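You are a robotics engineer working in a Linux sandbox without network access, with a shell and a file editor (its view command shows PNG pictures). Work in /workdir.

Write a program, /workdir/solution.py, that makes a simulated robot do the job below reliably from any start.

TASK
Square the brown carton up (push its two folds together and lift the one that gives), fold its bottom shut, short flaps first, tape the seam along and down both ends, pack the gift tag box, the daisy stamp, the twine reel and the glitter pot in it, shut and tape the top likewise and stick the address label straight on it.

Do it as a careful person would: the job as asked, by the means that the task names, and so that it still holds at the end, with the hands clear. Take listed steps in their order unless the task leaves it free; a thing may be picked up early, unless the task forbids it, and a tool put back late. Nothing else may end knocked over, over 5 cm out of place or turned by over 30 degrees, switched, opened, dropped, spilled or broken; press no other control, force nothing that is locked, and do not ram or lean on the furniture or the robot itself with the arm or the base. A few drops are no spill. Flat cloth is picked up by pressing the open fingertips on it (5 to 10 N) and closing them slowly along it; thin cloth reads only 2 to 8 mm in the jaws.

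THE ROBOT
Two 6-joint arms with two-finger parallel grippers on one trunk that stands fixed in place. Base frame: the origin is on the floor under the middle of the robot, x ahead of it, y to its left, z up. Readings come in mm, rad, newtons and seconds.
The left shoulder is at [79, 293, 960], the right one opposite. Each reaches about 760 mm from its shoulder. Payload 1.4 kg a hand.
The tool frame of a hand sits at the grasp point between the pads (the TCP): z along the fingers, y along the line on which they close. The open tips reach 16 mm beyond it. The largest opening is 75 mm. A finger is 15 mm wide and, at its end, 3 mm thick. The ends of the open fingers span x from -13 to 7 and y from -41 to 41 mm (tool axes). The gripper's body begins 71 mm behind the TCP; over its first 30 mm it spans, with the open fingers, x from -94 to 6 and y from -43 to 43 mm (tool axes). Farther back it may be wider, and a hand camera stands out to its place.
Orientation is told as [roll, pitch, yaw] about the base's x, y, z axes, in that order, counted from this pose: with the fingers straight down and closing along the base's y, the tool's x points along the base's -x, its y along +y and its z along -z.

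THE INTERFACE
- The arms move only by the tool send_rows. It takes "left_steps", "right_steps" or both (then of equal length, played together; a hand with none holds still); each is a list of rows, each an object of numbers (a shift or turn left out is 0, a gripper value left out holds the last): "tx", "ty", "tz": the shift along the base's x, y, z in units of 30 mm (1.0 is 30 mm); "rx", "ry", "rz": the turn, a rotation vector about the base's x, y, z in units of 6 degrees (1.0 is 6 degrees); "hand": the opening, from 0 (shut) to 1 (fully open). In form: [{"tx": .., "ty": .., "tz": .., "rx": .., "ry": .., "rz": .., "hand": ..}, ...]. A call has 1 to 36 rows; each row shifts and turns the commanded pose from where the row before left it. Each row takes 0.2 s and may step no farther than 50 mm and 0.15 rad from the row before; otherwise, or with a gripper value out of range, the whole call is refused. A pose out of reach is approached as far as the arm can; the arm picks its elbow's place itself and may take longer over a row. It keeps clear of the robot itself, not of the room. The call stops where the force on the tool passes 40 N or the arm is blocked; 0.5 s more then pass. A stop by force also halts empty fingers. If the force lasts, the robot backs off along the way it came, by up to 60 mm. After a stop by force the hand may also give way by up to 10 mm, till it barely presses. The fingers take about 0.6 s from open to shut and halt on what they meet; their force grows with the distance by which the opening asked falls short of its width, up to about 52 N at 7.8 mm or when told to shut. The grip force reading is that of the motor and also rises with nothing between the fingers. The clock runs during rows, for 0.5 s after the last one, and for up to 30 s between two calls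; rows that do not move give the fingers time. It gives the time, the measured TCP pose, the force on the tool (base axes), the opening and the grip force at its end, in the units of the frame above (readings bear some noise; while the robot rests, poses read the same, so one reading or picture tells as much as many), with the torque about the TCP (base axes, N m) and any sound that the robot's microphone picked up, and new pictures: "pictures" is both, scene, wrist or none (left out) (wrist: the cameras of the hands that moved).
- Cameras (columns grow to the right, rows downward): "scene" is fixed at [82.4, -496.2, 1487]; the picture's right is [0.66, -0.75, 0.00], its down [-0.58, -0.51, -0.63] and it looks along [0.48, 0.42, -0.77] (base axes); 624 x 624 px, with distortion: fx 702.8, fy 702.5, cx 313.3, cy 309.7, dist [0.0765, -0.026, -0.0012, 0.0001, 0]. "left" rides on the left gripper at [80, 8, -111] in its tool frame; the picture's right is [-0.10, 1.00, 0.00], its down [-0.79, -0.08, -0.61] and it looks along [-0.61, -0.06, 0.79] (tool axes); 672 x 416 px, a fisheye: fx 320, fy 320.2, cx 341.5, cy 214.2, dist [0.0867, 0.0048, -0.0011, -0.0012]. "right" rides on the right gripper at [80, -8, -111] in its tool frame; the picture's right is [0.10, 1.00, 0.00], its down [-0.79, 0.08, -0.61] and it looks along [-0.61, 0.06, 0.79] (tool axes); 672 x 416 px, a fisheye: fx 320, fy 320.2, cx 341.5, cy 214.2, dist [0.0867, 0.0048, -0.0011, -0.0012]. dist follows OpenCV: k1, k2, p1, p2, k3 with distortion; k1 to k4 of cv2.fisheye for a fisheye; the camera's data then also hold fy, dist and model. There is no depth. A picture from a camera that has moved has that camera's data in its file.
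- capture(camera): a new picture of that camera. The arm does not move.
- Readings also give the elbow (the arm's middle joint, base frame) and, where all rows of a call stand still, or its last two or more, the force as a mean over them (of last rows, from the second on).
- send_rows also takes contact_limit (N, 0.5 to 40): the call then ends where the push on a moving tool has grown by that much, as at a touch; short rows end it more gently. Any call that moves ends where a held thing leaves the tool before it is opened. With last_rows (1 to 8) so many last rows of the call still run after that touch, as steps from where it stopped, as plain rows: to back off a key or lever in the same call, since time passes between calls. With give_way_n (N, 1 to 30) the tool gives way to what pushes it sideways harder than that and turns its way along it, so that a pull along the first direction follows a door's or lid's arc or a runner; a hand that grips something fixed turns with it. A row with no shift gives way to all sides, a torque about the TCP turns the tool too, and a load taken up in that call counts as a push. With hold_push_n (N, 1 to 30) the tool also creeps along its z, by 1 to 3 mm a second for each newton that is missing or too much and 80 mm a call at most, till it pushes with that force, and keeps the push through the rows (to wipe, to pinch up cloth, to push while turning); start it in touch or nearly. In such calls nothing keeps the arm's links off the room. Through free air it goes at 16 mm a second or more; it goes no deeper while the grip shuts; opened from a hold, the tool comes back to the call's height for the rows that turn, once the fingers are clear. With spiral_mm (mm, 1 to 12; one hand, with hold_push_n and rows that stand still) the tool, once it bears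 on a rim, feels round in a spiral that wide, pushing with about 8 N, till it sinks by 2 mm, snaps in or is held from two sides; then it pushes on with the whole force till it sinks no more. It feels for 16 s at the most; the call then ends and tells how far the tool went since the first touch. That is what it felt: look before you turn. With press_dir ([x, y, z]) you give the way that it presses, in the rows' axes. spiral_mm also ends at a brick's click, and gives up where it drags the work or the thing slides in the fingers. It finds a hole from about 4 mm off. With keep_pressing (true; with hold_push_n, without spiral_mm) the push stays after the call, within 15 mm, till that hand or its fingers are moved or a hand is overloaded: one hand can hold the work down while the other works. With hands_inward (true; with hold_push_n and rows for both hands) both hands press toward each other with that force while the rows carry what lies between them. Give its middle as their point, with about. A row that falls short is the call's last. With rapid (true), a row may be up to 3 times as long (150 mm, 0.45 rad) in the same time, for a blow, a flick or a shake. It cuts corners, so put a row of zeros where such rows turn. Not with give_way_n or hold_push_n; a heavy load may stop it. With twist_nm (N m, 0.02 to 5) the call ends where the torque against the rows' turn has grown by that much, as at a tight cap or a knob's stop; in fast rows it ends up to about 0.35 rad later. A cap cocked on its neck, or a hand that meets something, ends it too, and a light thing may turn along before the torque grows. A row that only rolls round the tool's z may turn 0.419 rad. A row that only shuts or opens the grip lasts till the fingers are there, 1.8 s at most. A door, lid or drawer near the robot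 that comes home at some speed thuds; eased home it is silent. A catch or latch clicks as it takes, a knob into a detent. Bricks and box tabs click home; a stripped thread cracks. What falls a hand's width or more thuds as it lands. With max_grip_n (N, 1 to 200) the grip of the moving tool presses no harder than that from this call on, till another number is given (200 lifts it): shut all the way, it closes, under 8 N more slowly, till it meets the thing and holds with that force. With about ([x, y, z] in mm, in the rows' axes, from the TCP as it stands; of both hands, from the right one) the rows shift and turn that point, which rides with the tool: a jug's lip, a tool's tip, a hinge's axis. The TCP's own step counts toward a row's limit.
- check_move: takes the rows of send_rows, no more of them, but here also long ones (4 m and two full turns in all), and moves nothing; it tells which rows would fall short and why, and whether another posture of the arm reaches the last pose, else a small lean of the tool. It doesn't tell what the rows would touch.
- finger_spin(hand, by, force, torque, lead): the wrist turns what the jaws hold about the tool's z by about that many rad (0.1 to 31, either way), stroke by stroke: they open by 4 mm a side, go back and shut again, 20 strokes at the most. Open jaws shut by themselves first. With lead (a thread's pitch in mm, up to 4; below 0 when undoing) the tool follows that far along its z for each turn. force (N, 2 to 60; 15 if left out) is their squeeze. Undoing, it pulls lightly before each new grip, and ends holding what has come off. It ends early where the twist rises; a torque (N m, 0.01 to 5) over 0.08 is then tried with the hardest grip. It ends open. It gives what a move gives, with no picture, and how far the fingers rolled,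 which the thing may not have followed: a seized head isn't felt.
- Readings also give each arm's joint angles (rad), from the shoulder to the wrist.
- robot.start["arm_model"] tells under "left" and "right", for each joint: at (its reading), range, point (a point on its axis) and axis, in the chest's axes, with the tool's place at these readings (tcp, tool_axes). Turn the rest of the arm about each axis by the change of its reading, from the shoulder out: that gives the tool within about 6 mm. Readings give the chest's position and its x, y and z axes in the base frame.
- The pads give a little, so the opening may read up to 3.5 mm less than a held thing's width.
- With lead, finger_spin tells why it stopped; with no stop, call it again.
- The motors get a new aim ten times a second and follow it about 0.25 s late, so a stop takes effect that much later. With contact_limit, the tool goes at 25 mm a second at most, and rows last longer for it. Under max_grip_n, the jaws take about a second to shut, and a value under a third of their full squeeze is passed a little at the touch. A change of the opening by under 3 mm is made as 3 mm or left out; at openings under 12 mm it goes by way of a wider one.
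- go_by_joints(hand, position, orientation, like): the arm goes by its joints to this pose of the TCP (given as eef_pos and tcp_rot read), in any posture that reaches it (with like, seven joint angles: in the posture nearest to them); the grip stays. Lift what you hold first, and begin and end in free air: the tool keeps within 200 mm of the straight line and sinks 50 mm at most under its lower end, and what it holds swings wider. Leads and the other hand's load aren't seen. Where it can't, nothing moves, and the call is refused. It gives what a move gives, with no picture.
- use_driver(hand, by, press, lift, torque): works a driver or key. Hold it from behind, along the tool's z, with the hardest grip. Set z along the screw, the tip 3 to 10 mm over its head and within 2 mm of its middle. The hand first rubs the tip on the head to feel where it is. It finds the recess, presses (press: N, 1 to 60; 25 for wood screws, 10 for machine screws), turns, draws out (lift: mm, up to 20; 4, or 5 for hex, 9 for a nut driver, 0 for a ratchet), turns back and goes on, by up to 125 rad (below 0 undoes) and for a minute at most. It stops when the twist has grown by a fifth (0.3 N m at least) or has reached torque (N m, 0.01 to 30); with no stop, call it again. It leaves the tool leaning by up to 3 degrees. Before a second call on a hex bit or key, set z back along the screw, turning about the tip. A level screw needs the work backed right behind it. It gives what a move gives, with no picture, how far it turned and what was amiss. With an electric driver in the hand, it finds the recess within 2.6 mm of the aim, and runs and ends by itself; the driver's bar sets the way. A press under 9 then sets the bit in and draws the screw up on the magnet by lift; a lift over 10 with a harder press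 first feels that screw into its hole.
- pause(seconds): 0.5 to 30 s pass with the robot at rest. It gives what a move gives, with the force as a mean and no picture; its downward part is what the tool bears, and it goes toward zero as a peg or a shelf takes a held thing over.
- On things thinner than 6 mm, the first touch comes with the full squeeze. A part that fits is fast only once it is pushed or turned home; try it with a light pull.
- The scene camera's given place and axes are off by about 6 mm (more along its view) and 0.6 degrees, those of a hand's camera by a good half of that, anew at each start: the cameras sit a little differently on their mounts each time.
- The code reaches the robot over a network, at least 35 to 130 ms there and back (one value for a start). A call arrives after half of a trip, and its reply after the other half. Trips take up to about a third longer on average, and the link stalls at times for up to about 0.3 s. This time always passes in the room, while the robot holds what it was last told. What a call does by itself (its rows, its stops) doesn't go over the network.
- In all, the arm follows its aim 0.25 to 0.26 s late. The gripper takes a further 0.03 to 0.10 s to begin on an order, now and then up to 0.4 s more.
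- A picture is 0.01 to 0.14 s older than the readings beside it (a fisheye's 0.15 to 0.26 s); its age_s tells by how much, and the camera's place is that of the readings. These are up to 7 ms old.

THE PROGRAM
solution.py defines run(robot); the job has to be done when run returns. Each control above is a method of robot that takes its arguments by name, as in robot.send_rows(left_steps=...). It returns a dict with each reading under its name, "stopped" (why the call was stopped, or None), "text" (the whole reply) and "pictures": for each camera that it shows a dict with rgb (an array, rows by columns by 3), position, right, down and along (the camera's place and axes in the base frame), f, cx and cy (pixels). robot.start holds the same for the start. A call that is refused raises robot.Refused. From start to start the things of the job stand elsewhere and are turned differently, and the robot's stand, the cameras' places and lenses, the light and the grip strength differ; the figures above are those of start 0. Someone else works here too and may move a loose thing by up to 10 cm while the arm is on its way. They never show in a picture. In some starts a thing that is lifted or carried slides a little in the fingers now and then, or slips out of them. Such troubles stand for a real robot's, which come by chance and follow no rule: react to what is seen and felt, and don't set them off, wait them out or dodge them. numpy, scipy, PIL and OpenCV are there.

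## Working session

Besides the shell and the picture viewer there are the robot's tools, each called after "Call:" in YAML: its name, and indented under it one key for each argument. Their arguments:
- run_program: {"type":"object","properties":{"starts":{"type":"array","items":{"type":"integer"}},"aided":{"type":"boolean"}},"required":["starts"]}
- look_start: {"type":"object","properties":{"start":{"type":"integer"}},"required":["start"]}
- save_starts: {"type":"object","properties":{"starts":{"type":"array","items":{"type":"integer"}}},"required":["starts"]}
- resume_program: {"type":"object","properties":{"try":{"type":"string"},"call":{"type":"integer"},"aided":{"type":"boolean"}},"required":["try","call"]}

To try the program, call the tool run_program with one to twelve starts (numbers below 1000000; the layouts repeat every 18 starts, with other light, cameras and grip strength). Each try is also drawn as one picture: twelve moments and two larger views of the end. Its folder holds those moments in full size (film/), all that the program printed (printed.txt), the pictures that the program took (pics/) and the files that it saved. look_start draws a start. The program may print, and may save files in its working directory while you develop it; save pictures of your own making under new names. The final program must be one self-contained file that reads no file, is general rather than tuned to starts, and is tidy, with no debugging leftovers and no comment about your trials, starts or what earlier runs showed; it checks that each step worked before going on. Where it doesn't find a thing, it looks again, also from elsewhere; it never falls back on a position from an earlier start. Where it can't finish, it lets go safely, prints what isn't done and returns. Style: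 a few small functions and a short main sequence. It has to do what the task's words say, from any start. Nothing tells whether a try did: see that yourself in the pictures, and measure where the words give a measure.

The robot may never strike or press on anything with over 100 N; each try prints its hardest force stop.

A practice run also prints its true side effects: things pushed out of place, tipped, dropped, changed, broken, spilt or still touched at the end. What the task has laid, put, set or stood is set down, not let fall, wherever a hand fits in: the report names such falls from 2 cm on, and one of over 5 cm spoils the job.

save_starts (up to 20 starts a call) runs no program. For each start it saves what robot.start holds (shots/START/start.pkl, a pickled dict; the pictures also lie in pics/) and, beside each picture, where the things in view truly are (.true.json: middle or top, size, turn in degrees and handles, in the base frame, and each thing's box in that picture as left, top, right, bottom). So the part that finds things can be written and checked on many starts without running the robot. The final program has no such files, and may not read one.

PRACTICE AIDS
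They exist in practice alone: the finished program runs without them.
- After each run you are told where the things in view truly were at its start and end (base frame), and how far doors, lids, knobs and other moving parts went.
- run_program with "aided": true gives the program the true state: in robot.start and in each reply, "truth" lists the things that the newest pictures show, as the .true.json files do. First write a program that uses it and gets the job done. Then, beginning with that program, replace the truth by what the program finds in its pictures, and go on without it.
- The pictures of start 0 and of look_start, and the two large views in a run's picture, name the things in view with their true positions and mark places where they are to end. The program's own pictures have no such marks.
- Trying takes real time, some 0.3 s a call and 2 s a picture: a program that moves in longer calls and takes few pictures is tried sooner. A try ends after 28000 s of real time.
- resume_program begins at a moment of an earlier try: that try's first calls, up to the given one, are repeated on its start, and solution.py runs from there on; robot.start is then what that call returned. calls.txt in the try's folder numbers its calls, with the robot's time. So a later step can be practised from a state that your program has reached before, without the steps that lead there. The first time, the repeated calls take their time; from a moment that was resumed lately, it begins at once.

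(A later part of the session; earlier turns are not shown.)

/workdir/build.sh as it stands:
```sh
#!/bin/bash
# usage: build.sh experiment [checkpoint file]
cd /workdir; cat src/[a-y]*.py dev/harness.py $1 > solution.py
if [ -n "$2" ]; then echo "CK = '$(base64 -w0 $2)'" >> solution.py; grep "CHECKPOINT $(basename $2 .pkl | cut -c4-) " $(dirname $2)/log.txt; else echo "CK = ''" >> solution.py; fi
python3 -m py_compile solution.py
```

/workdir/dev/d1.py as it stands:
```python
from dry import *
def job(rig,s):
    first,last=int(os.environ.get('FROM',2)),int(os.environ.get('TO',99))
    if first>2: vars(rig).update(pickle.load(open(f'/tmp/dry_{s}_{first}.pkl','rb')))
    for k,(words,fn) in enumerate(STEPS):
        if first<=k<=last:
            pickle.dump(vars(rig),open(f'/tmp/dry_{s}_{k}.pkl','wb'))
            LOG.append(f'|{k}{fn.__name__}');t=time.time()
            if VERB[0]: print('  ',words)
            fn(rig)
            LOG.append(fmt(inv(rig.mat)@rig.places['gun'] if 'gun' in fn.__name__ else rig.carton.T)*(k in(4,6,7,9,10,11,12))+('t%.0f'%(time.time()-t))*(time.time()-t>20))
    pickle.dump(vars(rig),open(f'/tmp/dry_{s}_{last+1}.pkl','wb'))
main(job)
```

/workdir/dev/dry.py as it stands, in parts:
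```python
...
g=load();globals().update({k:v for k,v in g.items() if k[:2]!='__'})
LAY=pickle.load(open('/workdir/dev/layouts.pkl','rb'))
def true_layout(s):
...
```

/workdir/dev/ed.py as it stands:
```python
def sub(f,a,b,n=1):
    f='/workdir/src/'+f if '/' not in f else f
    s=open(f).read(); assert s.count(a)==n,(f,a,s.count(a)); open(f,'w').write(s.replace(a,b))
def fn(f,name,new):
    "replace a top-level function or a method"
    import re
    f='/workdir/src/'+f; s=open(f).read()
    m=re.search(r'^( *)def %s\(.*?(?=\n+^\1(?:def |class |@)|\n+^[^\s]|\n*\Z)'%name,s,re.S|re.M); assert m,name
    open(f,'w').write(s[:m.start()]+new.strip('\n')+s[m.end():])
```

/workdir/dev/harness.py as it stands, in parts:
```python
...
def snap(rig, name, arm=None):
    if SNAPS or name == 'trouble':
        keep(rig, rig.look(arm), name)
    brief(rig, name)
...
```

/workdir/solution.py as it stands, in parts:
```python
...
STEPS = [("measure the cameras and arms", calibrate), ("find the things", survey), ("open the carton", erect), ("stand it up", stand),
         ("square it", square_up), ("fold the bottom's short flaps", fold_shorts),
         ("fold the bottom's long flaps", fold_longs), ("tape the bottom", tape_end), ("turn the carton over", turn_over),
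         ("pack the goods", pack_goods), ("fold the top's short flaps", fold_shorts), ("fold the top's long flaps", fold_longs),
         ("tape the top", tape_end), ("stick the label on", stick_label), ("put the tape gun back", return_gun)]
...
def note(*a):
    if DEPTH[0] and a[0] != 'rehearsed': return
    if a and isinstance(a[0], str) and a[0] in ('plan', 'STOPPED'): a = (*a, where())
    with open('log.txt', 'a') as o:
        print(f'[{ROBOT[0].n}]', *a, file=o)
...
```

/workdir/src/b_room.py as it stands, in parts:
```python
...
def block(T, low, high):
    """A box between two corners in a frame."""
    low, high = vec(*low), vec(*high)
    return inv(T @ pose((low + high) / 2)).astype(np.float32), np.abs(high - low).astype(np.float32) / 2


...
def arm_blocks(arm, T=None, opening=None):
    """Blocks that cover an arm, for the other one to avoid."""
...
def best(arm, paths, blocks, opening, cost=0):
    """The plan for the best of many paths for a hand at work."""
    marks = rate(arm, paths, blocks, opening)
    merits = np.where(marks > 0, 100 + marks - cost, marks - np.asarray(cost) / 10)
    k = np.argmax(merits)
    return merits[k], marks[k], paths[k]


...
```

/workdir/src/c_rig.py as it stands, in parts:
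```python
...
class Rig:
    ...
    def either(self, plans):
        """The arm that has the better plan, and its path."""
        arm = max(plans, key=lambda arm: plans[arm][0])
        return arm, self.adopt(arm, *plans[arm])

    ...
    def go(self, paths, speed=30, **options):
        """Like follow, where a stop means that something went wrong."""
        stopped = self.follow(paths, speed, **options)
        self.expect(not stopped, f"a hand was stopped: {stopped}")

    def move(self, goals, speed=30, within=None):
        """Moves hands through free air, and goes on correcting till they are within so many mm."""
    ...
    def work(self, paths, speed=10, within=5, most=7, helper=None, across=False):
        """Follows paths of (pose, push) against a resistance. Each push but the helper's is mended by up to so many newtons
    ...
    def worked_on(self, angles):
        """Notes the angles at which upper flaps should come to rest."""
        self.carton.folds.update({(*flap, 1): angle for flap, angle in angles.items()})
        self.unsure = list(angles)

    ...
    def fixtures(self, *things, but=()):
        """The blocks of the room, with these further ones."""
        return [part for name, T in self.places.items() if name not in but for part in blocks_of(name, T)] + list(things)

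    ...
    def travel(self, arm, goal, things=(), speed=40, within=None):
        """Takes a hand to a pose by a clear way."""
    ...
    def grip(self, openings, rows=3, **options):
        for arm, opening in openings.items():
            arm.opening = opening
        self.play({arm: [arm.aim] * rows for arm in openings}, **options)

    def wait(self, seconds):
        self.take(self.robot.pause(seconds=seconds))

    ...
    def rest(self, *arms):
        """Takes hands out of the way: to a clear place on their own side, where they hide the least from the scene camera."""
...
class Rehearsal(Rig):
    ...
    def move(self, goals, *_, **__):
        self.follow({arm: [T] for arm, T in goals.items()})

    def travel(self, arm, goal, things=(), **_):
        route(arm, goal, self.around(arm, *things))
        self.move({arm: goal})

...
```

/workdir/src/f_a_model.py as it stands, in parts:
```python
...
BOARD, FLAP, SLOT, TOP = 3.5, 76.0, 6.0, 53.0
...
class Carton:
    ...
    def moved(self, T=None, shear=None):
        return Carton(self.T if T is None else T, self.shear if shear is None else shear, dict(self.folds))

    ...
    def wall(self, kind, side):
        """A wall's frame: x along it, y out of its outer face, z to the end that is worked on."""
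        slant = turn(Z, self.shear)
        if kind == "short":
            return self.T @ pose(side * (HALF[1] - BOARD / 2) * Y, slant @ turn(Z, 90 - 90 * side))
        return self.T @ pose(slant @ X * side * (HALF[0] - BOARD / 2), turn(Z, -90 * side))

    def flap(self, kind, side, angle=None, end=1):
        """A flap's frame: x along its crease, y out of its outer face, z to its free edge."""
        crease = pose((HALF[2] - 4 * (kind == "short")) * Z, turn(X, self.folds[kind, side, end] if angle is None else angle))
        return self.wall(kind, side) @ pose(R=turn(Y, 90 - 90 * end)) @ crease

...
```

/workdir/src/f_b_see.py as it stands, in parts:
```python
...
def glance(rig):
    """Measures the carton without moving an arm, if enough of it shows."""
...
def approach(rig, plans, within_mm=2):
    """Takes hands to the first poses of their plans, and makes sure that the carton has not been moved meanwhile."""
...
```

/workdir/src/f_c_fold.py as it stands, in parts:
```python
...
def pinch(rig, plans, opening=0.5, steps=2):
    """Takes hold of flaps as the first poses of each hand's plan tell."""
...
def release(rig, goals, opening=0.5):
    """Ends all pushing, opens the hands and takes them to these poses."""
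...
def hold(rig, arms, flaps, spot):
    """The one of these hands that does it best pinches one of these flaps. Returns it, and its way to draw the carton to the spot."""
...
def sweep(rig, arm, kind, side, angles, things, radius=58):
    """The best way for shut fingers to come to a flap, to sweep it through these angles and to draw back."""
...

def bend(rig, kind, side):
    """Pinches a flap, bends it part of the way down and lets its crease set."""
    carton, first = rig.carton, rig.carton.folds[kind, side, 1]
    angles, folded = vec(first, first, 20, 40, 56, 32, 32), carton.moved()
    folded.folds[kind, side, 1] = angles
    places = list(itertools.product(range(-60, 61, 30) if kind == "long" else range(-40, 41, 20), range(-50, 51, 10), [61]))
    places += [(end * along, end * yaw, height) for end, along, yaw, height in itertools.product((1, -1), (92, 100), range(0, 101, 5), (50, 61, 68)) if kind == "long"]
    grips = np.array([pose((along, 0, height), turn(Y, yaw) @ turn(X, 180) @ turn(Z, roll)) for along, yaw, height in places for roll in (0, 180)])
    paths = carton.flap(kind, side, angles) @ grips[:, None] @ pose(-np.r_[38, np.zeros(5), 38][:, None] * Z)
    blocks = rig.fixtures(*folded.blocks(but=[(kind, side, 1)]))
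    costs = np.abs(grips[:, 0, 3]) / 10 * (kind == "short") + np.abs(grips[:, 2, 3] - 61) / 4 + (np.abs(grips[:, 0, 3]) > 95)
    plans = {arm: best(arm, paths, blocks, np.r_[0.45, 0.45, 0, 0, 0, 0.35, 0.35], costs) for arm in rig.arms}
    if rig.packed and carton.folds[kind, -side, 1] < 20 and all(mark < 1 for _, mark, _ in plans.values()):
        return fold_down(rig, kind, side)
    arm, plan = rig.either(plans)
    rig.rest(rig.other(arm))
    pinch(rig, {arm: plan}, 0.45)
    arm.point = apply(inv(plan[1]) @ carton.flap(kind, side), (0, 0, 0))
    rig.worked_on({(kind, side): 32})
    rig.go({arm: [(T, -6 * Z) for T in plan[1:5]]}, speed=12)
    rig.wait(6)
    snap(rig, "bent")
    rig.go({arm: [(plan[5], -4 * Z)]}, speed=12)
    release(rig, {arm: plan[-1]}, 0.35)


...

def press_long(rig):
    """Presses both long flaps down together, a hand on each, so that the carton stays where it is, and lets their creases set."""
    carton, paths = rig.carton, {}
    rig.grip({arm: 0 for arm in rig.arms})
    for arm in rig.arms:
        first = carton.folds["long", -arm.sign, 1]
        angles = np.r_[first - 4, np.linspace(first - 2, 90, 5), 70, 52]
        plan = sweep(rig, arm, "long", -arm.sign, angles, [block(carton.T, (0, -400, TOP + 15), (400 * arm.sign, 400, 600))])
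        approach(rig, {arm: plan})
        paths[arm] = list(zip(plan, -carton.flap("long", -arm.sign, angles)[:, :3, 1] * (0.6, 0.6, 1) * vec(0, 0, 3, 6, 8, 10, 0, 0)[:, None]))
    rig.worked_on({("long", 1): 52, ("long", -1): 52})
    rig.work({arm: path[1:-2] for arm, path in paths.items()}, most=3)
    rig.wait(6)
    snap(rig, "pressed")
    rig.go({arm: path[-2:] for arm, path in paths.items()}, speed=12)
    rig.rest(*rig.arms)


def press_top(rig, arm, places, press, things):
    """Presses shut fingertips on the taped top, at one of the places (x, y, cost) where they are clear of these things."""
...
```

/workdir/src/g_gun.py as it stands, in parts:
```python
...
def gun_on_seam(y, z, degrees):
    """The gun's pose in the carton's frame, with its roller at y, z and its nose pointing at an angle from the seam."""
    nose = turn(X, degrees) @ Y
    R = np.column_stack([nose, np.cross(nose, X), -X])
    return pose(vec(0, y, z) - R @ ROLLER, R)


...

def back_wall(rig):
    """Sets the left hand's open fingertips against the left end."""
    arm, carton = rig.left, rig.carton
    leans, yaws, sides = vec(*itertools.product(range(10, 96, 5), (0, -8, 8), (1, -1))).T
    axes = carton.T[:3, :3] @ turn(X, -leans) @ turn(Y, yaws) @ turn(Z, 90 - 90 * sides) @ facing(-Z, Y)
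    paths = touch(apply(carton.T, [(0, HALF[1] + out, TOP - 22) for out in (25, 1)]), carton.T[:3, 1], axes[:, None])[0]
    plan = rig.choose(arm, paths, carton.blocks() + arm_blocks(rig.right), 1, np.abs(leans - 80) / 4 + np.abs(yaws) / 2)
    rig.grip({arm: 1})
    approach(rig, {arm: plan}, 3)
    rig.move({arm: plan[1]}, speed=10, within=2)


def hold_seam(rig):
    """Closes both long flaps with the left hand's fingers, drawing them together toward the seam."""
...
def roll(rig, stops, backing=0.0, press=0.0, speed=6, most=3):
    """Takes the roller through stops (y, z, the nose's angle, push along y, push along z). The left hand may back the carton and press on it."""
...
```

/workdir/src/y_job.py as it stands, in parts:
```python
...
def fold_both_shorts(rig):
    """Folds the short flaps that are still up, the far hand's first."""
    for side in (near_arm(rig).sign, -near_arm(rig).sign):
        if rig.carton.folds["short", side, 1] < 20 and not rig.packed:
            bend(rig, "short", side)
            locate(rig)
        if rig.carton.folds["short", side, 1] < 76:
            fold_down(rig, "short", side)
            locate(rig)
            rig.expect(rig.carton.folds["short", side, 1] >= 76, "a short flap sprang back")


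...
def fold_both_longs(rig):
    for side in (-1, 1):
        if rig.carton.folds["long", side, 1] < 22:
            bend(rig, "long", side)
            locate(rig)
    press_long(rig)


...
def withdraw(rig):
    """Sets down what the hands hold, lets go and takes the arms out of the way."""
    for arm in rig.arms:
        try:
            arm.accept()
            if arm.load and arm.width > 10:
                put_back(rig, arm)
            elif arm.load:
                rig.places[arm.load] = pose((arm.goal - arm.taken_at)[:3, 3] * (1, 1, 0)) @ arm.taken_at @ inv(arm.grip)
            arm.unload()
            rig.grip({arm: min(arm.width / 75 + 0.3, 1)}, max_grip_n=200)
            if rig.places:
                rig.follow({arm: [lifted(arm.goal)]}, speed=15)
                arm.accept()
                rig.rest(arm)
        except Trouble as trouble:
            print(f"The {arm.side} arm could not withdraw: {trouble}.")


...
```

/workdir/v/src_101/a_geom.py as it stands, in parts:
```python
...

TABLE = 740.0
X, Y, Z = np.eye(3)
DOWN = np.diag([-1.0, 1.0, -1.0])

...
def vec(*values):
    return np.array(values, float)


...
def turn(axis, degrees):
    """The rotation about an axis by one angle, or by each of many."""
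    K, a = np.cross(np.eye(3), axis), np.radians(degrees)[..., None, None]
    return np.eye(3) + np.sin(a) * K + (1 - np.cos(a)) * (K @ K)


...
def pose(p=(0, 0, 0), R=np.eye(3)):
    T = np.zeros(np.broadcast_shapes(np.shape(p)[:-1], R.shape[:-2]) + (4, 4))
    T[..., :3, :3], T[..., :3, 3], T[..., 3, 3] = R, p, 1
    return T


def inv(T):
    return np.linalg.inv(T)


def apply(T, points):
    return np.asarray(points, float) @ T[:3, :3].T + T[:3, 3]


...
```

```bash
cd /workdir && python3 - <<'EOF'
import sys; sys.path.insert(0,'/workdir/dev')
from ed import *
fn('f_c_fold.py','bend','''
def bend(rig, kind, side):
    """Pinches a flap, bends it part of the way down and lets its crease set."""
    carton, first = rig.carton, rig.carton.folds[kind, side, 1]
    angles, folded = vec(first, first, 20, 40, 56, 32, 32), carton.moved()
    folded.folds[kind, side, 1] = angles
    places = list(itertools.product(range(-60, 61, 30) if kind == "long" else range(-40, 41, 20), range(-50, 51, 10), [61]))
    places += [(end * along, end * yaw, height) for end, along, yaw, height in itertools.product((1, -1), (92, 100), range(0, 101, 5), (50, 61, 68)) if kind == "long"]
    grips = np.array([pose((along, 0, height), turn(Y, yaw) @ turn(X, 180) @ turn(Z, roll)) for along, yaw, height in places for roll in (0, 180)])
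    paths = carton.flap(kind, side, angles) @ grips[:, None] @ pose(-np.r_[38, np.zeros(5), 38][:, None] * Z)
    blocks = rig.fixtures(*folded.blocks(but=[(kind, side, 1)]))
    costs = np.abs(grips[:, 0, 3]) / 10 * (kind == "short") + np.abs(grips[:, 2, 3] - 61) / 4 + (np.abs(grips[:, 0, 3]) > 95)
    arm, plan = rig.either({arm: best(arm, paths, blocks, np.r_[0.45, 0.45, 0, 0, 0, 0.35, 0.35], costs) for arm in rig.arms})
    rig.rest(rig.other(arm))
    pinch(rig, {arm: plan}, 0.45)
    arm.point = apply(inv(plan[1]) @ carton.flap(kind, side), (0, 0, 0))
    rig.worked_on({(kind, side): 32})
    rig.go({arm: [(T, -6 * Z) for T in plan[1:5]]}, speed=12)
    rig.wait(6)
    snap(rig, "bent")
    rig.go({arm: [(plan[5], -4 * Z)]}, speed=12)
    release(rig, {arm: plan[-1]}, 0.35)
''')
fn('f_c_fold.py','fold_down','''
def fold_down(rig, side):
    """Sweeps a short flap down and lets its crease set, while the other hand holds the carton."""
    carton, arm, other = rig.carton, rig.arms[side < 0], rig.arms[side > 0]
    _, holding = hold(rig, [other], [("short", -side)] if carton.folds["short", -side, 1] < 20 else [("long", 1), ("long", -1)], carton.T)
    first = carton.folds["short", side, 1]
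    angles = np.r_[first, np.linspace(first, 150, int(10 - first // 15)), 112, 90]
    plan = sweep(rig, arm, "short", side, angles, arm_blocks(other))
    rig.grip({arm: 0})
    rig.travel(arm, plan[0], within=2)
    pushes = -carton.flap("short", side, angles)[:, :3, 1] * np.interp(angles - first, (0, 15 + first, 90), (0, 3.5, 4.5))[:, None]
    backing = 2 * carton.wall("short", side)[:3, 1] * (first < 20) - pushes * (1, 1, 0) - 13 * Z
    rig.worked_on({("short", side): 88})
    rig.work({arm: list(zip(plan, pushes))[1:-2], other: [(other.goal, push) for push in backing[1:-2]]}, within=7, helper=other)
    rig.wait(5)
    snap(rig, "folded")
    rig.go({arm: plan[-2:], other: [other.goal] * 2}, speed=12)
    rig.rest(arm)
    release(rig, {other: holding[-1]})
''')
fn('f_c_fold.py','press_long','''
def press_long(rig):
    """Presses both long flaps down together, a hand on each, so that the carton stays where it is, and lets their creases set."""
    carton, paths = rig.carton, {}
    firsts = [carton.folds["long", -arm.sign, 1] for arm in rig.arms]
    rig.grip({arm: 0 for arm in rig.arms})
    for arm, first in zip(rig.arms, firsts):
        angles = np.r_[first - 4, np.linspace(first - 2, 90, int(8 - min(firsts) // 12)), 70, 52]
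        plan = sweep(rig, arm, "long", -arm.sign, angles, [block(carton.T, (0, -400, TOP + 15), (400 * arm.sign, 400, 600))])
        approach(rig, {arm: plan})
        pushes = np.r_[np.interp(angles[:-2] - first, (0, 11 + first / 2, 93 - first), (0, 4.5, 10)), 0, 0]
        paths[arm] = list(zip(plan, -carton.flap("long", -arm.sign, angles)[:, :3, 1] * pushes[:, None]))
    rig.worked_on({("long", 1): 52, ("long", -1): 52})
    rig.work({arm: path[1:-2] for arm, path in paths.items()}, within=7, most=4)
    rig.wait(8)
    snap(rig, "pressed")
    rig.go({arm: path[-2:] for arm, path in paths.items()}, speed=12)
    rig.rest(*rig.arms)
''')
sub('y_job.py','fold_down(rig, "short", side)','fold_down(rig, side)')
sub('y_job.py','if rig.carton.folds["long", side, 1] < 22:','if rig.carton.folds["long", side, 1] < 22 and not (rig.packed or NEW[0]):')
sub('g_gun.py','''    back_wall(rig)
    rig.move({right: carton.T @ gun_on_seam(-end - 10, low, 268) @ right.grip}, speed=10, within=2)
    roll(rig, [(-end, low, 268, 0, 0), (-end, low, 268, 7, 0), (-end, TOP - 16, 264, 7, 0), (-end, TOP - 14, 264, 0, 0)], 1)
    snap(rig, "wall")
    rig.move({left: pose(25 * carton.T[:3, 1]) @ left.goal}, speed=15)
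    glance(rig)
    hold_seam(rig)
''','''    new = rig.packed or NEW[0]
    (hold_seam if new else back_wall)(rig)
    rig.move({right: carton.T @ gun_on_seam(-end - 10, low, 268) @ right.grip}, speed=10, within=2)
    roll(rig, [(-end, low, 268, 0, 0), (-end, low, 268, 6.5, 0), (-end, TOP - 16, 264, 6.5, 0), (-end, TOP - 14, 264, 0, 0)], *((0.6, 14) if new else (1,)))
    snap(rig, "wall")
    if not new:
        rig.move({left: pose(25 * carton.T[:3, 1]) @ left.goal}, speed=15)
    glance(rig)
    if not new:
        hold_seam(rig)
''')
sub('a_geom.py','TABLE = 740.0\n','TABLE = 740.0\nNEW = [True]\n')
sub('y_job.py','''        except Trouble as trouble:
            print(f"The {arm.side}''','''        except Exception as trouble:
            print(f"The {arm.side}''')
sub('y_job.py','''        except Trouble as trouble:
            print(f"Trouble''','''        except Exception as trouble:
            print(f"Trouble''')
EOF
cd dev; sed -n '/def load/,/return/p' common.py; (FROM=11 OMP_NUM_THREADS=1 python3 d1.py 13 &  FROM=6 TO=9 OMP_NUM_THREADS=1 python3 d1.py 5; wait)
```

```text
def load(*parts):
    import types
    m=sys.modules['job']=types.ModuleType('job');g=m.__dict__
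    for f in sorted(glob.glob('/workdir/src/*.py')):
        if not parts or os.path.basename(f)[0] in parts:
            exec(compile(open(f).read(),f,'exec'),g)
    return g
def loadview(g,f):
    s=pickle.load(open(f,'rb'));v=g['View'].__new__(g['View']);vars(v).update(s['view']);v.info=s
    v.rgb=cv2.imdecode(v.rgb,1)[...,::-1].copy();v.clear=np.float32(cv2.imdecode(v.clear,0)/255);return v
13 |11fold_longs <0:3.9> r10 l10 l6 r6 (418,102,75) |12tape_end r4 l7 r10 r11 r11 l7 r8 r5 r8 r10 (418,102,75) |13stick_label l6 l5 r7 l7  |14return_gun r2  cpu16
5 |6fold_longs <5:1.5> r5 l10 r5 r2 l6 r6 (433,152,77) |7tape_end r2 l7 r7 r7 r12 l3 r12 r11 r12 r13 (433,152,77) |8turn_over <7:0.6> r1 l5 l4  |9pack_goods <1:1.0> l8 l9 l4 l7 l3 l3 l5 l3 l1 l4 l1 l6 (433,208,-26) cpu40
```

```bash
cd /workdir/dev; (FROM=2 OMP_NUM_THREADS=1 python3 d1.py 10 &  FROM=10 OMP_NUM_THREADS=1 python3 d1.py 5; wait); cd ..; cat > dev/x.py <<'EOF'
STOP=99
_survey=survey
def survey(rig):
    x,y=rig.mat[:2,3]
    NEW[0]=not(y<0 and (x>555 or y>-122)); note('NEW',NEW[0])
    _survey(rig)
STEPS[1]=(STEPS[1][0],survey)
EOF
./build.sh dev/x.py; python3 -m pyflakes solution.py 2>&1 | head
```

```text
5 |10fold_shorts <1:2.9> l10 l10 r3 r11 l4 (468,145,-1) |11fold_longs <1:1.2> l8 l10 l5 r7 (461,138,75) |12tape_end r1 l7 r8 r10 r12 l6 r10 r7 r10 r11 (461,138,75) |13stick_label l5 l5 r6 l7  |14return_gun r4 r7  cpu27
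10 |2erect <1:0.2> l9 r8 <0:0.2> r2 l0 S22/24,-0.14,-0.31 r1  |3stand <0:2.0> r2  |4square_up <0:4.9> l5 r6 (400,-76,13) |5fold_shorts <0:0.6> r1 r9 l3 r1 l12 r3  |6fold_longs <0:4.7> l11 r9 l5 r6 (400,-116,55) |7tape_end r5 l7 r10 r10 r9 l5 r8 r6 r7 r9 (400,-116,55) |8turn_over <0:2.0> r2 l5 l5  |9pack_goods <4:1.0> r10 r10 r4 l5 l6 r7 r3 r5 r6 r8 r1 r3 r1 r7 (430,-216,1)t31 |10fold_shorts <0:3.3> r10 r10 l3 l12 r4 (400,-76,13) |11fold_longs <4:2.9> l11 l4 r5 (410,-146,39)t28 |12tape_end r5 l7 r9 r10 r8 l5 r7 r3 r6 r6 (410,-146,39) |13stick_label l6 l5 r7 r7  |14return_gun r9  cpu99
python3.13: No module named pyflakes
```

Call:
run_program:
  starts: [36,37,38,40,41,43,45,46,48,49,50,51]
  aided: true

```text
start 36: the program ran to its end; ended at 1937 s after 968 calls; force stops 0; side effects: none; picture: runs/102_start36/film.png
truly, at the start (base frame, mm): gift tag box middle [473.0, 194.0, 758.0], turned -92.0 degrees; brown carton inside top [452.0, -91.0, 818.0], turned -107.0 degrees; daisy stamp middle [387.0, 120.0, 756.0], turned -92.0 degrees; twine reel middle [390.0, 204.0, 761.0], turned -92.0 degrees; glitter pot middle [471.0, 109.0, 761.0], turned -92.0 degrees; address label middle [620.0, 174.0, 815.0], turned -88.0 degrees; brown carton front bottom flap middle [410.0, -78.0, 742.0], turned to 0.0 degrees (shut 90.0, open 0.0); brown carton left bottom flap middle [422.0, -50.0, 748.0], turned to 0.0 degrees (shut 90.0, open 0.0); brown carton back bottom flap middle [365.0, -221.0, 751.0], turned to 0.0 degrees (shut 90.0, open 0.0); brown carton right bottom flap middle [360.0, -251.0, 744.0], turned to -0.0 degrees (shut 90.0, open 0.0); brown carton left wall middle [503.0, -75.0, 748.0], turned to 2.0 degrees (shut 90.0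, open 0.0); brown carton back wall middle [450.0, -247.0, 751.0], turned to 178.0 degrees (shut 90.0, open 0.0); brown carton right wall middle [441.0, -276.0, 744.0], turned to 2.0 degrees (shut 90.0, open 0.0); picking tray middle [430.0, 161.0, 746.0], turned -92.0 degrees; brown carton left top flap middle [584.0, -100.0, 748.0], turned to 0.0 degrees (shut 90.0, open 0.0); brown carton front top flap middle [579.0, -130.0, 742.0], turned to 0.0 degrees (shut 90.0, open 0.0)
truly, at the end (base frame, mm): brown carton middle [490.0, -63.0, 792.0], turned -40.0 degrees; address label middle [463.0, -96.0, 845.0], turned -130.0 degrees; picking tray middle [431.0, 161.0, 746.0], turned -92.0 degrees
truly, parts that move: brown carton front bottom flap turns from 90 (shut) to 0 (open) degrees: 0 at the start, -4.4 to 90.4 on the way, 90 at the end; brown carton left bottom flap turns from 90 (shut) to 0 (open) degrees: 0 at the start, -4.2 to 156.7 on the way, 89.7 at the end; brown carton back bottom flap turns from 90 (shut) to 0 (open) degrees: 0 at the start, -16.7 to 90.4 on the way, 90 at the end; brown carton right bottom flap turns from 90 (shut) to 0 (open) degrees: -0 at the start, -4.4 to 148.1 on the way, 89.7 at the end; brown carton left wall turns from 90 (shut) to 0 (open) degrees: 2 at the start, 2 to 135 on the way, 87.4 at the end; brown carton back wall turns from 90 (shut) to 0 (open) degrees: 178 at the start, 45 to 178 on the way, 92.6 at the end; brown carton right wall turns from 90 (shut) to 0 (open) degrees: 2 at the start, 2 to 135 on the way, 87.4 at the end; brown carton left top flap turns from 90 (shut) to 0 (open) degrees: 0 at the start, -1.4 to 154.5 on the way, 91.7 at the end
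done up to 15

start 37: the program ran to its end; ended at 1002 s after 523 calls; force stops 0; side effects: none; picture: runs/102_start37/film.png
truly, at the start (base frame, mm): brown carton middle [378.0, -112.0, 742.0], turned -97.0 degrees; gift tag box middle [372.0, 210.0, 758.0], turned -90.0 degrees; brown carton inside top [334.0, -106.0, 818.0], turned -97.0 degrees; daisy stamp middle [288.0, 133.0, 756.0], turned -90.0 degrees; twine reel middle [288.0, 217.0, 761.0], turned -90.0 degrees; glitter pot middle [372.0, 125.0, 761.0], turned -90.0 degrees; address label middle [505.0, 145.0, 815.0], turned -94.0 degrees; brown carton left bottom flap middle [297.0, -72.0, 748.0], turned to 0.0 degrees (shut 90.0, open 0.0); brown carton left wall middle [381.0, -82.0, 748.0], turned to 2.0 degrees (shut 90.0, open 0.0); brown carton front bottom flap middle [290.0, -101.0, 742.0], turned to 0.0 degrees (shut 90.0, open 0.0); picking tray middle [330.0, 175.0, 746.0], turned -90.0 degrees; brown carton left top flap middle [466.0, -92.0, 748.0], turned to 0.0 degrees (shut 90.0, open 0.0); brown carton front top flap middle [466.0, -122.0, 742.0], turned to 0.0 degrees (shut 90.0, open 0.0); brown carton back bottom flap middle [272.0, -250.0, 751.0], turned to 0.0 degrees (shut 90.0, open 0.0); brown carton back wall middle [360.0, -261.0, 751.0], turned to 178.0 degrees (shut 90.0, open 0.0); label feeder middle [531.0, 143.0, 777.0], turned -94.0 degrees
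truly, at the end (base frame, mm): brown carton middle [435.0, -111.0, 866.0], turned -25.0 degrees; gift tag box middle [372.0, 210.0, 758.0], turned -90.0 degrees; brown carton inside top [467.0, -41.0, 911.0], turned -25.0 degrees; daisy stamp middle [288.0, 133.0, 756.0], turned -90.0 degrees; twine reel middle [288.0, 217.0, 761.0], turned -90.0 degrees; glitter pot middle [372.0, 125.0, 761.0], turned -90.0 degrees; address label middle [505.0, 145.0, 815.0], turned -94.0 degrees; picking tray middle [330.0, 175.0, 746.0], turned -90.0 degrees; brown carton left wall middle [373.0, 2.0, 866.0], turned to 87.4 degrees (shut 90.0, open 0.0); label feeder middle [531.0, 143.0, 777.0], turned -94.0 degrees; brown carton left bottom flap middle [407.0, -15.0, 914.0], turned to 88.5 degrees (shut 90.0, open 0.0); brown carton back bottom flap middle [492.0, -2.0, 940.0], turned to 52.6 degrees (shut 90.0, open 0.0); brown carton back wall middle [505.0, 26.0, 866.0], turned to 92.6 degrees (shut 90.0, open 0.0)
truly, parts that move: brown carton left bottom flap turns from 90 (shut) to 0 (open) degrees: 0 at the start, -1.7 to 147.3 on the way, 88.5 at the end; brown carton left wall turns from 90 (shut) to 0 (open) degrees: 2 at the start, 2 to 135 on the way, 87.4 at the end; brown carton front bottom flap turns from 90 (shut) to 0 (open) degrees: 0 at the start, -5.6 to 30.2 on the way, 12.6 at the end; brown carton left top flap turns from 90 (shut) to 0 (open) degrees: 0 at the start, -1.4 to 0 on the way, -1 at the end; brown carton front top flap turns from 90 (shut) to 0 (open) degrees: 0 at the start, -0.7 to 1.1 on the way, 0.1 at the end; brown carton back bottom flap turns from 90 (shut) to 0 (open) degrees: 0 at the start, -10.2 to 89.6 on the way, 52.6 at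 the end; brown carton back wall turns from 90 (shut) to 0 (open) degrees: 178 at the start, 45 to 178 on the way, 92.6 at the end; brown carton right bottom flap turns from 90 (shut) to 0 (open) degrees: -0 at the start, -4.7 to 143 on the way, 89.2 at the end
Trouble: a long flap sprang back.
Trouble: a long flap sprang back.
Trouble: a long flap sprang back.
Trouble: a long flap sprang back.
Trouble: a long flap sprang back.
exit at 6

start 38: the program ran to its end; ended at 171 s after 103 calls; force stops 0; side effects: none; picture: runs/102_start38/film.png
truly, at the start (base frame, mm): brown carton middle [384.0, -28.0, 742.0], turned -88.0 degrees; gift tag box middle [375.0, 251.0, 758.0], turned -79.0 degrees; brown carton inside top [340.0, -30.0, 818.0], turned -88.0 degrees; daisy stamp middle [307.0, 159.0, 756.0], turned -79.0 degrees; twine reel middle [291.0, 241.0, 761.0], turned -79.0 degrees; glitter pot middle [391.0, 167.0, 761.0], turned -79.0 degrees; address label middle [511.0, 186.0, 815.0], turned -90.0 degrees; picking tray middle [340.0, 208.0, 746.0], turned -79.0 degrees; brown carton front bottom flap middle [295.0, -31.0, 742.0], turned to 0.0 degrees (shut 90.0, open 0.0); brown carton left bottom flap middle [298.0, -1.0, 748.0], turned to 0.0 degrees (shut 90.0, open 0.0); brown carton back bottom flap middle [300.0, -181.0, 751.0], turned to 0.0 degrees (shut 90.0, open 0.0); brown carton left wall middle [383.0, 2.0, 748.0], turned to 2.0 degrees (shut 90.0, open 0.0); brown carton right bottom flap middle [305.0, -211.0, 744.0], turned to -0.0 degrees (shut 90.0, open 0.0); brown carton back wall middle [389.0, -178.0, 751.0], turned to 178.0 degrees (shut 90.0, open 0.0); label feeder middle [537.0, 186.0, 777.0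], turned -90.0 degrees; brown carton right wall middle [390.0, -209.0, 744.0], turned to 2.0 degrees (shut 90.0, open 0.0)
truly, at the end (base frame, mm): brown carton middle [384.0, -28.0, 742.0], turned -88.0 degrees; gift tag box middle [375.0, 251.0, 758.0], turned -79.0 degrees; brown carton inside top [340.0, -30.0, 818.0], turned -88.0 degrees; daisy stamp middle [307.0, 159.0, 756.0], turned -79.0 degrees; twine reel middle [291.0, 241.0, 761.0], turned -79.0 degrees; glitter pot middle [391.0, 167.0, 761.0], turned -79.0 degrees; address label middle [511.0, 186.0, 815.0], turned -90.0 degrees; picking tray middle [340.0, 208.0, 746.0], turned -79.0 degrees; label feeder middle [537.0, 186.0, 777.0], turned -90.0 degrees
truly, parts that move: brown carton front bottom flap turns from 90 (shut) to 0 (open) degrees: 0 at the start, 0 to 0 on the way, 0 at the end; brown carton left bottom flap turns from 90 (shut) to 0 (open) degrees: 0 at the start, 0 to 0 on the way, 0 at the end; brown carton back bottom flap turns from 90 (shut) to 0 (open) degrees: 0 at the start, 0 to 0 on the way, 0 at the end; brown carton left wall turns from 90 (shut) to 0 (open) degrees: 2 at the start, 2 to 2 on the way, 2 at the end; brown carton right bottom flap turns from 90 (shut) to 0 (open) degrees: -0 at the start, -0 to -0 on the way, -0 at the end; brown carton back wall turns from 90 (shut) to 0 (open) degrees: 178 at the start, 178 to 178 on the way, 178 at the end; brown carton right wall turns from 90 (shut) to 0 (open) degrees: 2 at the start, 2 to 2 on the way, 2 at the end; brown carton left top flap turns from 90 (shut) to 0 (open) degrees: 0 at the start, 0 to 0 on the way, 0 at the end
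Trouble: there is no place where the hands can do the work.
Trouble: there is no place where the hands can do the work.
Trouble: there is no place where the hands can do the work.
Trouble: there is no place where the hands can do the work.
Trouble: there is no place where the hands can do the work.
exit at 2

start 40: the program ran to its end; ended at 2189 s after 1089 calls; force stops 2, the hardest at 40 N; side effects: none; picture: runs/102_start40/film.png
truly, at the start (base frame, mm): gift tag box middle [542.0, 148.0, 758.0], turned -107.0 degrees; brown carton inside top [484.0, -104.0, 818.0], turned -114.0 degrees; daisy stamp middle [439.0, 100.0, 756.0], turned -107.0 degrees; twine reel middle [464.0, 180.0, 761.0], turned -107.0 degrees; glitter pot middle [516.0, 67.0, 761.0], turned -107.0 degrees; address label middle [681.0, 104.0, 815.0], turned -82.0 degrees; brown carton back bottom flap middle [382.0, -223.0, 751.0], turned to 0.0 degrees (shut 90.0, open 0.0); brown carton right bottom flap middle [373.0, -252.0, 744.0], turned to -0.0 degrees (shut 90.0, open 0.0); picking tray middle [491.0, 127.0, 746.0], turned -107.0 degrees; brown carton front bottom flap middle [444.0, -86.0, 742.0], turned to 0.0 degrees (shut 90.0, open 0.0); brown carton left bottom flap middle [460.0, -60.0, 748.0], turned to 0.0 degrees (shut 90.0, open 0.0); brown carton back wall middle [463.0, -259.0, 751.0], turned to 178.0 degrees (shut 90.0, open 0.0); brown carton right wall middle [450.0, -287.0, 744.0], turned to 2.0 degrees (shut 90.0, open 0.0); brown carton left wall middle [537.0, -95.0, 748.0], turned to 2.0 degrees (shut 90.0, open 0.0); brown carton back top flap middle [544.0, -296.0, 751.0], turned to 0.0 degrees (shut 90.0, open 0.0);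 brown carton right top flap middle [528.0, -322.0, 744.0], turned to -0.0 degrees (shut 90.0, open 0.0)
truly, at the end (base frame, mm): brown carton middle [546.0, -10.0, 792.0], turned -38.0 degrees; brown carton inside top [498.0, -71.0, 748.0], turned -38.0 degrees; glitter pot middle [557.0, -65.0, 764.0], turned -97.0 degrees; address label middle [681.0, 104.0, 815.0], turned -82.0 degrees; brown carton front top flap middle [536.0, -23.0, 878.0], turned to 25.4 degrees (shut 90.0, open 0.0); brown carton left top flap middle [447.0, -29.0, 838.0], turned to 92.0 degrees (shut 90.0, open 0.0); brown carton left wall middle [416.0, -6.0, 793.0], turned to 88.2 degrees (shut 90.0, open 0.0); brown carton right top flap middle [553.0, -115.0, 844.0], turned to 83.3 degrees (shut 90.0, open 0.0); brown carton back top flap middle [455.0, -132.0, 882.0], turned to 2.5 degrees (shut 90.0, open 0.0); brown carton front bottom flap middle [522.0, -41.0, 742.0], turned to 89.8 degrees (shut 90.0, open 0.0); brown carton left bottom flap middle [446.0, -29.0, 746.0], turned to 89.7 degrees (shut 90.0, open 0.0); brown carton back wall middle [454.0, -134.0, 793.0], turned to 91.8 degrees (shut 90.0, open 0.0); picking tray middle [498.0, 140.0, 746.0], turned -107.0 degrees; brown carton back bottom flap middle [478.0, -104.0, 742.0], turned to 89.7 degrees (shut 90.0, open 0.0); brown carton right wall middle [584.0, -138.0, 793.0], turned to 88.2 degrees (shut 90.0, open 0.0); label feeder middle [707.0, 108.0, 777.0], turned -82.0 degrees
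truly, parts that move: brown carton back bottom flap turns from 90 (shut) to 0 (open) degrees: 0 at the start, -27.7 to 90.3 on the way, 89.7 at the end; brown carton right bottom flap turns from 90 (shut) to 0 (open) degrees: -0 at the start, -6.7 to 147.7 on the way, 89.7 at the end; brown carton front bottom flap turns from 90 (shut) to 0 (open) degrees: 0 at the start, -3.5 to 90.3 on the way, 89.8 at the end; brown carton left bottom flap turns from 90 (shut) to 0 (open) degrees: 0 at the start, -7.5 to 161.9 on the way, 89.7 at the end; brown carton back wall turns from 90 (shut) to 0 (open) degrees: 178 at the start, 45 to 178 on the way, 91.8 at the end; brown carton right wall turns from 90 (shut) to 0 (open) degrees: 2 at the start, 2 to 135 on the way, 88.2 at the end; brown carton left wall turns from 90 (shut) to 0 (open) degrees: 2 at the start, 2 to 135 on the way, 88.2 at the end; brown carton back top flap turns from 90 (shut) to 0 (open) degrees: 0 at the start, -11.1 to 16 on the way, 2.5 at the end
Trouble: a hand was stopped: stopped in row 6 (left hand): the force on the tool passed its limit at 40 N (the readings are from after the stop); the commanded pose is now the measured one.
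Trouble: a hand was stopped: stopped in row 4 (right hand): the force on the tool passed its limit at 40 N (the readings are from after the stop); the commanded pose is now the measured one.
Trouble: a long flap sprang back.
Trouble: the fingers missed the flap.
Trouble: the fingers missed the flap.
exit at 11

start 41: the program ran to its end; ended at 930 s after 463 calls; force stops 0; side effects: carton left bottom is still touched; carton right bottom is still touched; picture: runs/102_start41/film.png
truly, at the start (base frame, mm): brown carton middle [495.0, 227.0, 742.0], turned -59.0 degrees; gift tag box middle [295.0, 446.0, 758.0], turned -56.0 degrees; brown carton inside top [456.0, 204.0, 818.0], turned -59.0 degrees; daisy stamp middle [270.0, 335.0, 756.0], turned -56.0 degrees; twine reel middle [222.0, 404.0, 761.0], turned -56.0 degrees; glitter pot middle [344.0, 376.0, 761.0], turned -56.0 degrees; address label middle [430.0, 505.0, 815.0], turned -49.0 degrees; picking tray middle [281.0, 393.0, 746.0], turned -56.0 degrees; brown carton left bottom flap middle [406.0, 209.0, 748.0], turned to 0.0 degrees (shut 90.0, open 0.0); brown carton left wall middle [479.0, 253.0, 748.0], turned to 2.0 degrees (shut 90.0, open 0.0); label feeder middle [450.0, 522.0, 777.0], turned -49.0 degrees; brown carton front bottom flap middle [418.0, 181.0, 742.0], turned to 0.0 degrees (shut 90.0, open 0.0); brown carton back bottom flap middle [495.0, 53.0, 751.0], turned to 0.0 degrees (shut 90.0, open 0.0); brown carton left top flap middle [552.0, 296.0, 748.0], turned to 0.0 degrees (shut 90.0, open 0.0); brown carton right bottom flap middle [514.0, 29.0, 744.0], turned to -0.0 degrees (shut 90.0, open 0.0); brown carton front top flap middle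 [571.0, 272.0, 742.0], turned to 0.0 degrees (shut 90.0, open 0.0)
truly, at the end (base frame, mm): brown carton middle [397.0, 177.0, 866.0], turned -80.0 degrees; gift tag box middle [295.0, 446.0, 758.0], turned -56.0 degrees; brown carton inside top [473.0, 191.0, 911.0], turned -80.0 degrees; daisy stamp middle [270.0, 335.0, 756.0], turned -56.0 degrees; twine reel middle [222.0, 404.0, 761.0], turned -56.0 degrees; address label middle [430.0, 505.0, 815.0], turned -49.0 degrees; brown carton left bottom flap middle [454.0, 269.0, 951.0], turned to 1.2 degrees (shut 90.0, open 0.0); brown carton right bottom flap middle [497.0, 90.0, 934.0], turned to 56.0 degrees (shut 90.0, open 0.0); brown carton right wall middle [491.0, 59.0, 866.0], turned to 69.5 degrees (shut 90.0, open 0.0); brown carton back bottom flap middle [565.0, 155.0, 951.0], turned to -26.8 degrees (shut 90.0, open 0.0); brown carton left wall middle [454.0, 269.0, 866.0], turned to 69.5 degrees (shut 90.0, open 0.0); brown carton front bottom flap middle [397.0, 177.0, 955.0], turned to 0.1 degrees (shut 90.0, open 0.0); brown carton back wall middle [548.0, 151.0, 866.0], turned to 110.5 degrees (shut 90.0, open 0.0); brown carton right top flap middle [491.0, 59.0, 781.0], turned to 0.7 degrees (shut 90.0, open 0.0); brown carton left top flap middle [454.0, 270.0, 781.0], turned to -0.9 degrees (shut 90.0, open 0.0); brown carton back top flap middle [546.0, 151.0, 778.0], turned to 3.9 degrees (shut 90.0, open 0.0)
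truly, parts that move: brown carton left bottom flap turns from 90 (shut) to 0 (open) degrees: 0 at the start, -9.9 to 6 on the way, 1.2 at the end; brown carton left wall turns from 90 (shut) to 0 (open) degrees: 2 at the start, 2 to 135 on the way, 69.5 at the end; brown carton front bottom flap turns from 90 (shut) to 0 (open) degrees: 0 at the start, 0 to 0.2 on the way, 0.1 at the end; brown carton back bottom flap turns from 90 (shut) to 0 (open) degrees: 0 at the start, -26.8 to 0.9 on the way, -26.8 at the end; brown carton left top flap turns from 90 (shut) to 0 (open) degrees: 0 at the start, -1 to 0 on the way, -0.9 at the end; brown carton right bottom flap turns from 90 (shut) to 0 (open) degrees: -0 at the start, -10.4 to 56 on the way, 56 at the end; brown carton front top flap turns from 90 (shut) to 0 (open) degrees: 0 at the start, -0.5 to 2.5 on the way, 0.7 at the end; brown carton back wall turns from 90 (shut) to 0 (open) degrees: 178 at the start, 45 to 178 on the way, 110.5 at the end
Trouble: a hand has lost its work.
Trouble: a hand was stopped at work: stopped in row 2 (right hand): the arm was blocked; the commanded pose is now the measured one.
Trouble: a hand was stopped at work: stopped in row 1 (right hand): the arm was blocked; the commanded pose is now the measured one.
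Trouble: the right hand cannot get at its work.
Trouble: a hand has lost its work.
exit at 5

start 43: the program ran to its end; ended at 931 s after 485 calls; force stops 0; side effects: none; picture: runs/102_start43/film.png
truly, at the start (base frame, mm): gift tag box middle [474.0, 161.0, 758.0], turned -95.0 degrees; brown carton inside top [447.0, -120.0, 818.0], turned -104.0 degrees; daisy stamp middle [383.0, 92.0, 756.0], turned -95.0 degrees; twine reel middle [391.0, 176.0, 761.0], turned -95.0 degrees; glitter pot middle [466.0, 76.0, 761.0], turned -95.0 degrees; address label middle [606.0, 95.0, 815.0], turned -85.0 degrees; brown carton back bottom flap middle [368.0, -255.0, 751.0], turned to 0.0 degrees (shut 90.0, open 0.0); picking tray middle [429.0, 130.0, 746.0], turned -95.0 degrees; brown carton front bottom flap middle [405.0, -109.0, 742.0], turned to 0.0 degrees (shut 90.0, open 0.0); brown carton left bottom flap middle [416.0, -81.0, 748.0], turned to 0.0 degrees (shut 90.0, open 0.0); brown carton right bottom flap middle [364.0, -285.0, 744.0], turned to -0.0 degrees (shut 90.0, open 0.0); brown carton back wall middle [454.0, -276.0, 751.0], turned to 178.0 degrees (shut 90.0, open 0.0); brown carton left wall middle [498.0, -102.0, 748.0], turned to 2.0 degrees (shut 90.0, open 0.0); brown carton right wall middle [446.0, -306.0, 744.0], turned to 2.0 degrees (shut 90.0, open 0.0); brown carton back top flap middle [540.0, -298.0, 751.0], turned to 0.0 degrees (shut 90.0, open 0.0); brown carton left top flap middle [580.0, -123.0, 748.0], turned to 0.0 degrees (shut 90.0, open 0.0)
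truly, at the end (base frame, mm): brown carton middle [457.0, -143.0, 866.0], turned -39.0 degrees; gift tag box middle [474.0, 162.0, 758.0], turned -95.0 degrees; brown carton inside top [506.0, -84.0, 911.0], turned -39.0 degrees; daisy stamp middle [384.0, 93.0, 756.0], turned -95.0 degrees; twine reel middle [391.0, 176.0, 761.0], turned -95.0 degrees; address label middle [606.0, 95.0, 815.0], turned -85.0 degrees; picking tray middle [429.0, 131.0, 746.0], turned -95.0 degrees; brown carton left wall middle [425.0, -18.0, 866.0], turned to 87.4 degrees (shut 90.0, open 0.0); brown carton left bottom flap middle [454.0, -44.0, 910.0], turned to 94.4 degrees (shut 90.0, open 0.0)
truly, parts that move: brown carton back bottom flap turns from 90 (shut) to 0 (open) degrees: 0 at the start, -14.4 to 90.3 on the way, 53.1 at the end; brown carton front bottom flap turns from 90 (shut) to 0 (open) degrees: 0 at the start, -4.7 to 28.8 on the way, 11.3 at the end; brown carton left bottom flap turns from 90 (shut) to 0 (open) degrees: 0 at the start, -2.3 to 159.2 on the way, 94.4 at the end; brown carton right bottom flap turns from 90 (shut) to 0 (open) degrees: -0 at the start, -0.2 to 145.2 on the way, 89.2 at the end; brown carton back wall turns from 90 (shut) to 0 (open) degrees: 178 at the start, 45 to 178 on the way, 92.6 at the end; brown carton left wall turns from 90 (shut) to 0 (open) degrees: 2 at the start, 2 to 135 on the way, 87.4 at the end; brown carton right wall turns from 90 (shut) to 0 (open) degrees: 2 at the start, 2 to 135 on the way, 87.4 at the end; brown carton back top flap turns from 90 (shut) to 0 (open) degrees: 0 at the start, -0.2 to 11.8 on the way, 2.1 at the end
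Trouble: a long flap sprang back.
Trouble: a long flap sprang back.
Trouble: a long flap sprang back.
Trouble: the fingers missed the flap.
Trouble: a long flap sprang back.
exit at 6

start 45: the program ran to its end; ended at 958 s after 514 calls; force stops 0; side effects: carton back bottom is still touched; picture: runs/102_start45/film.png
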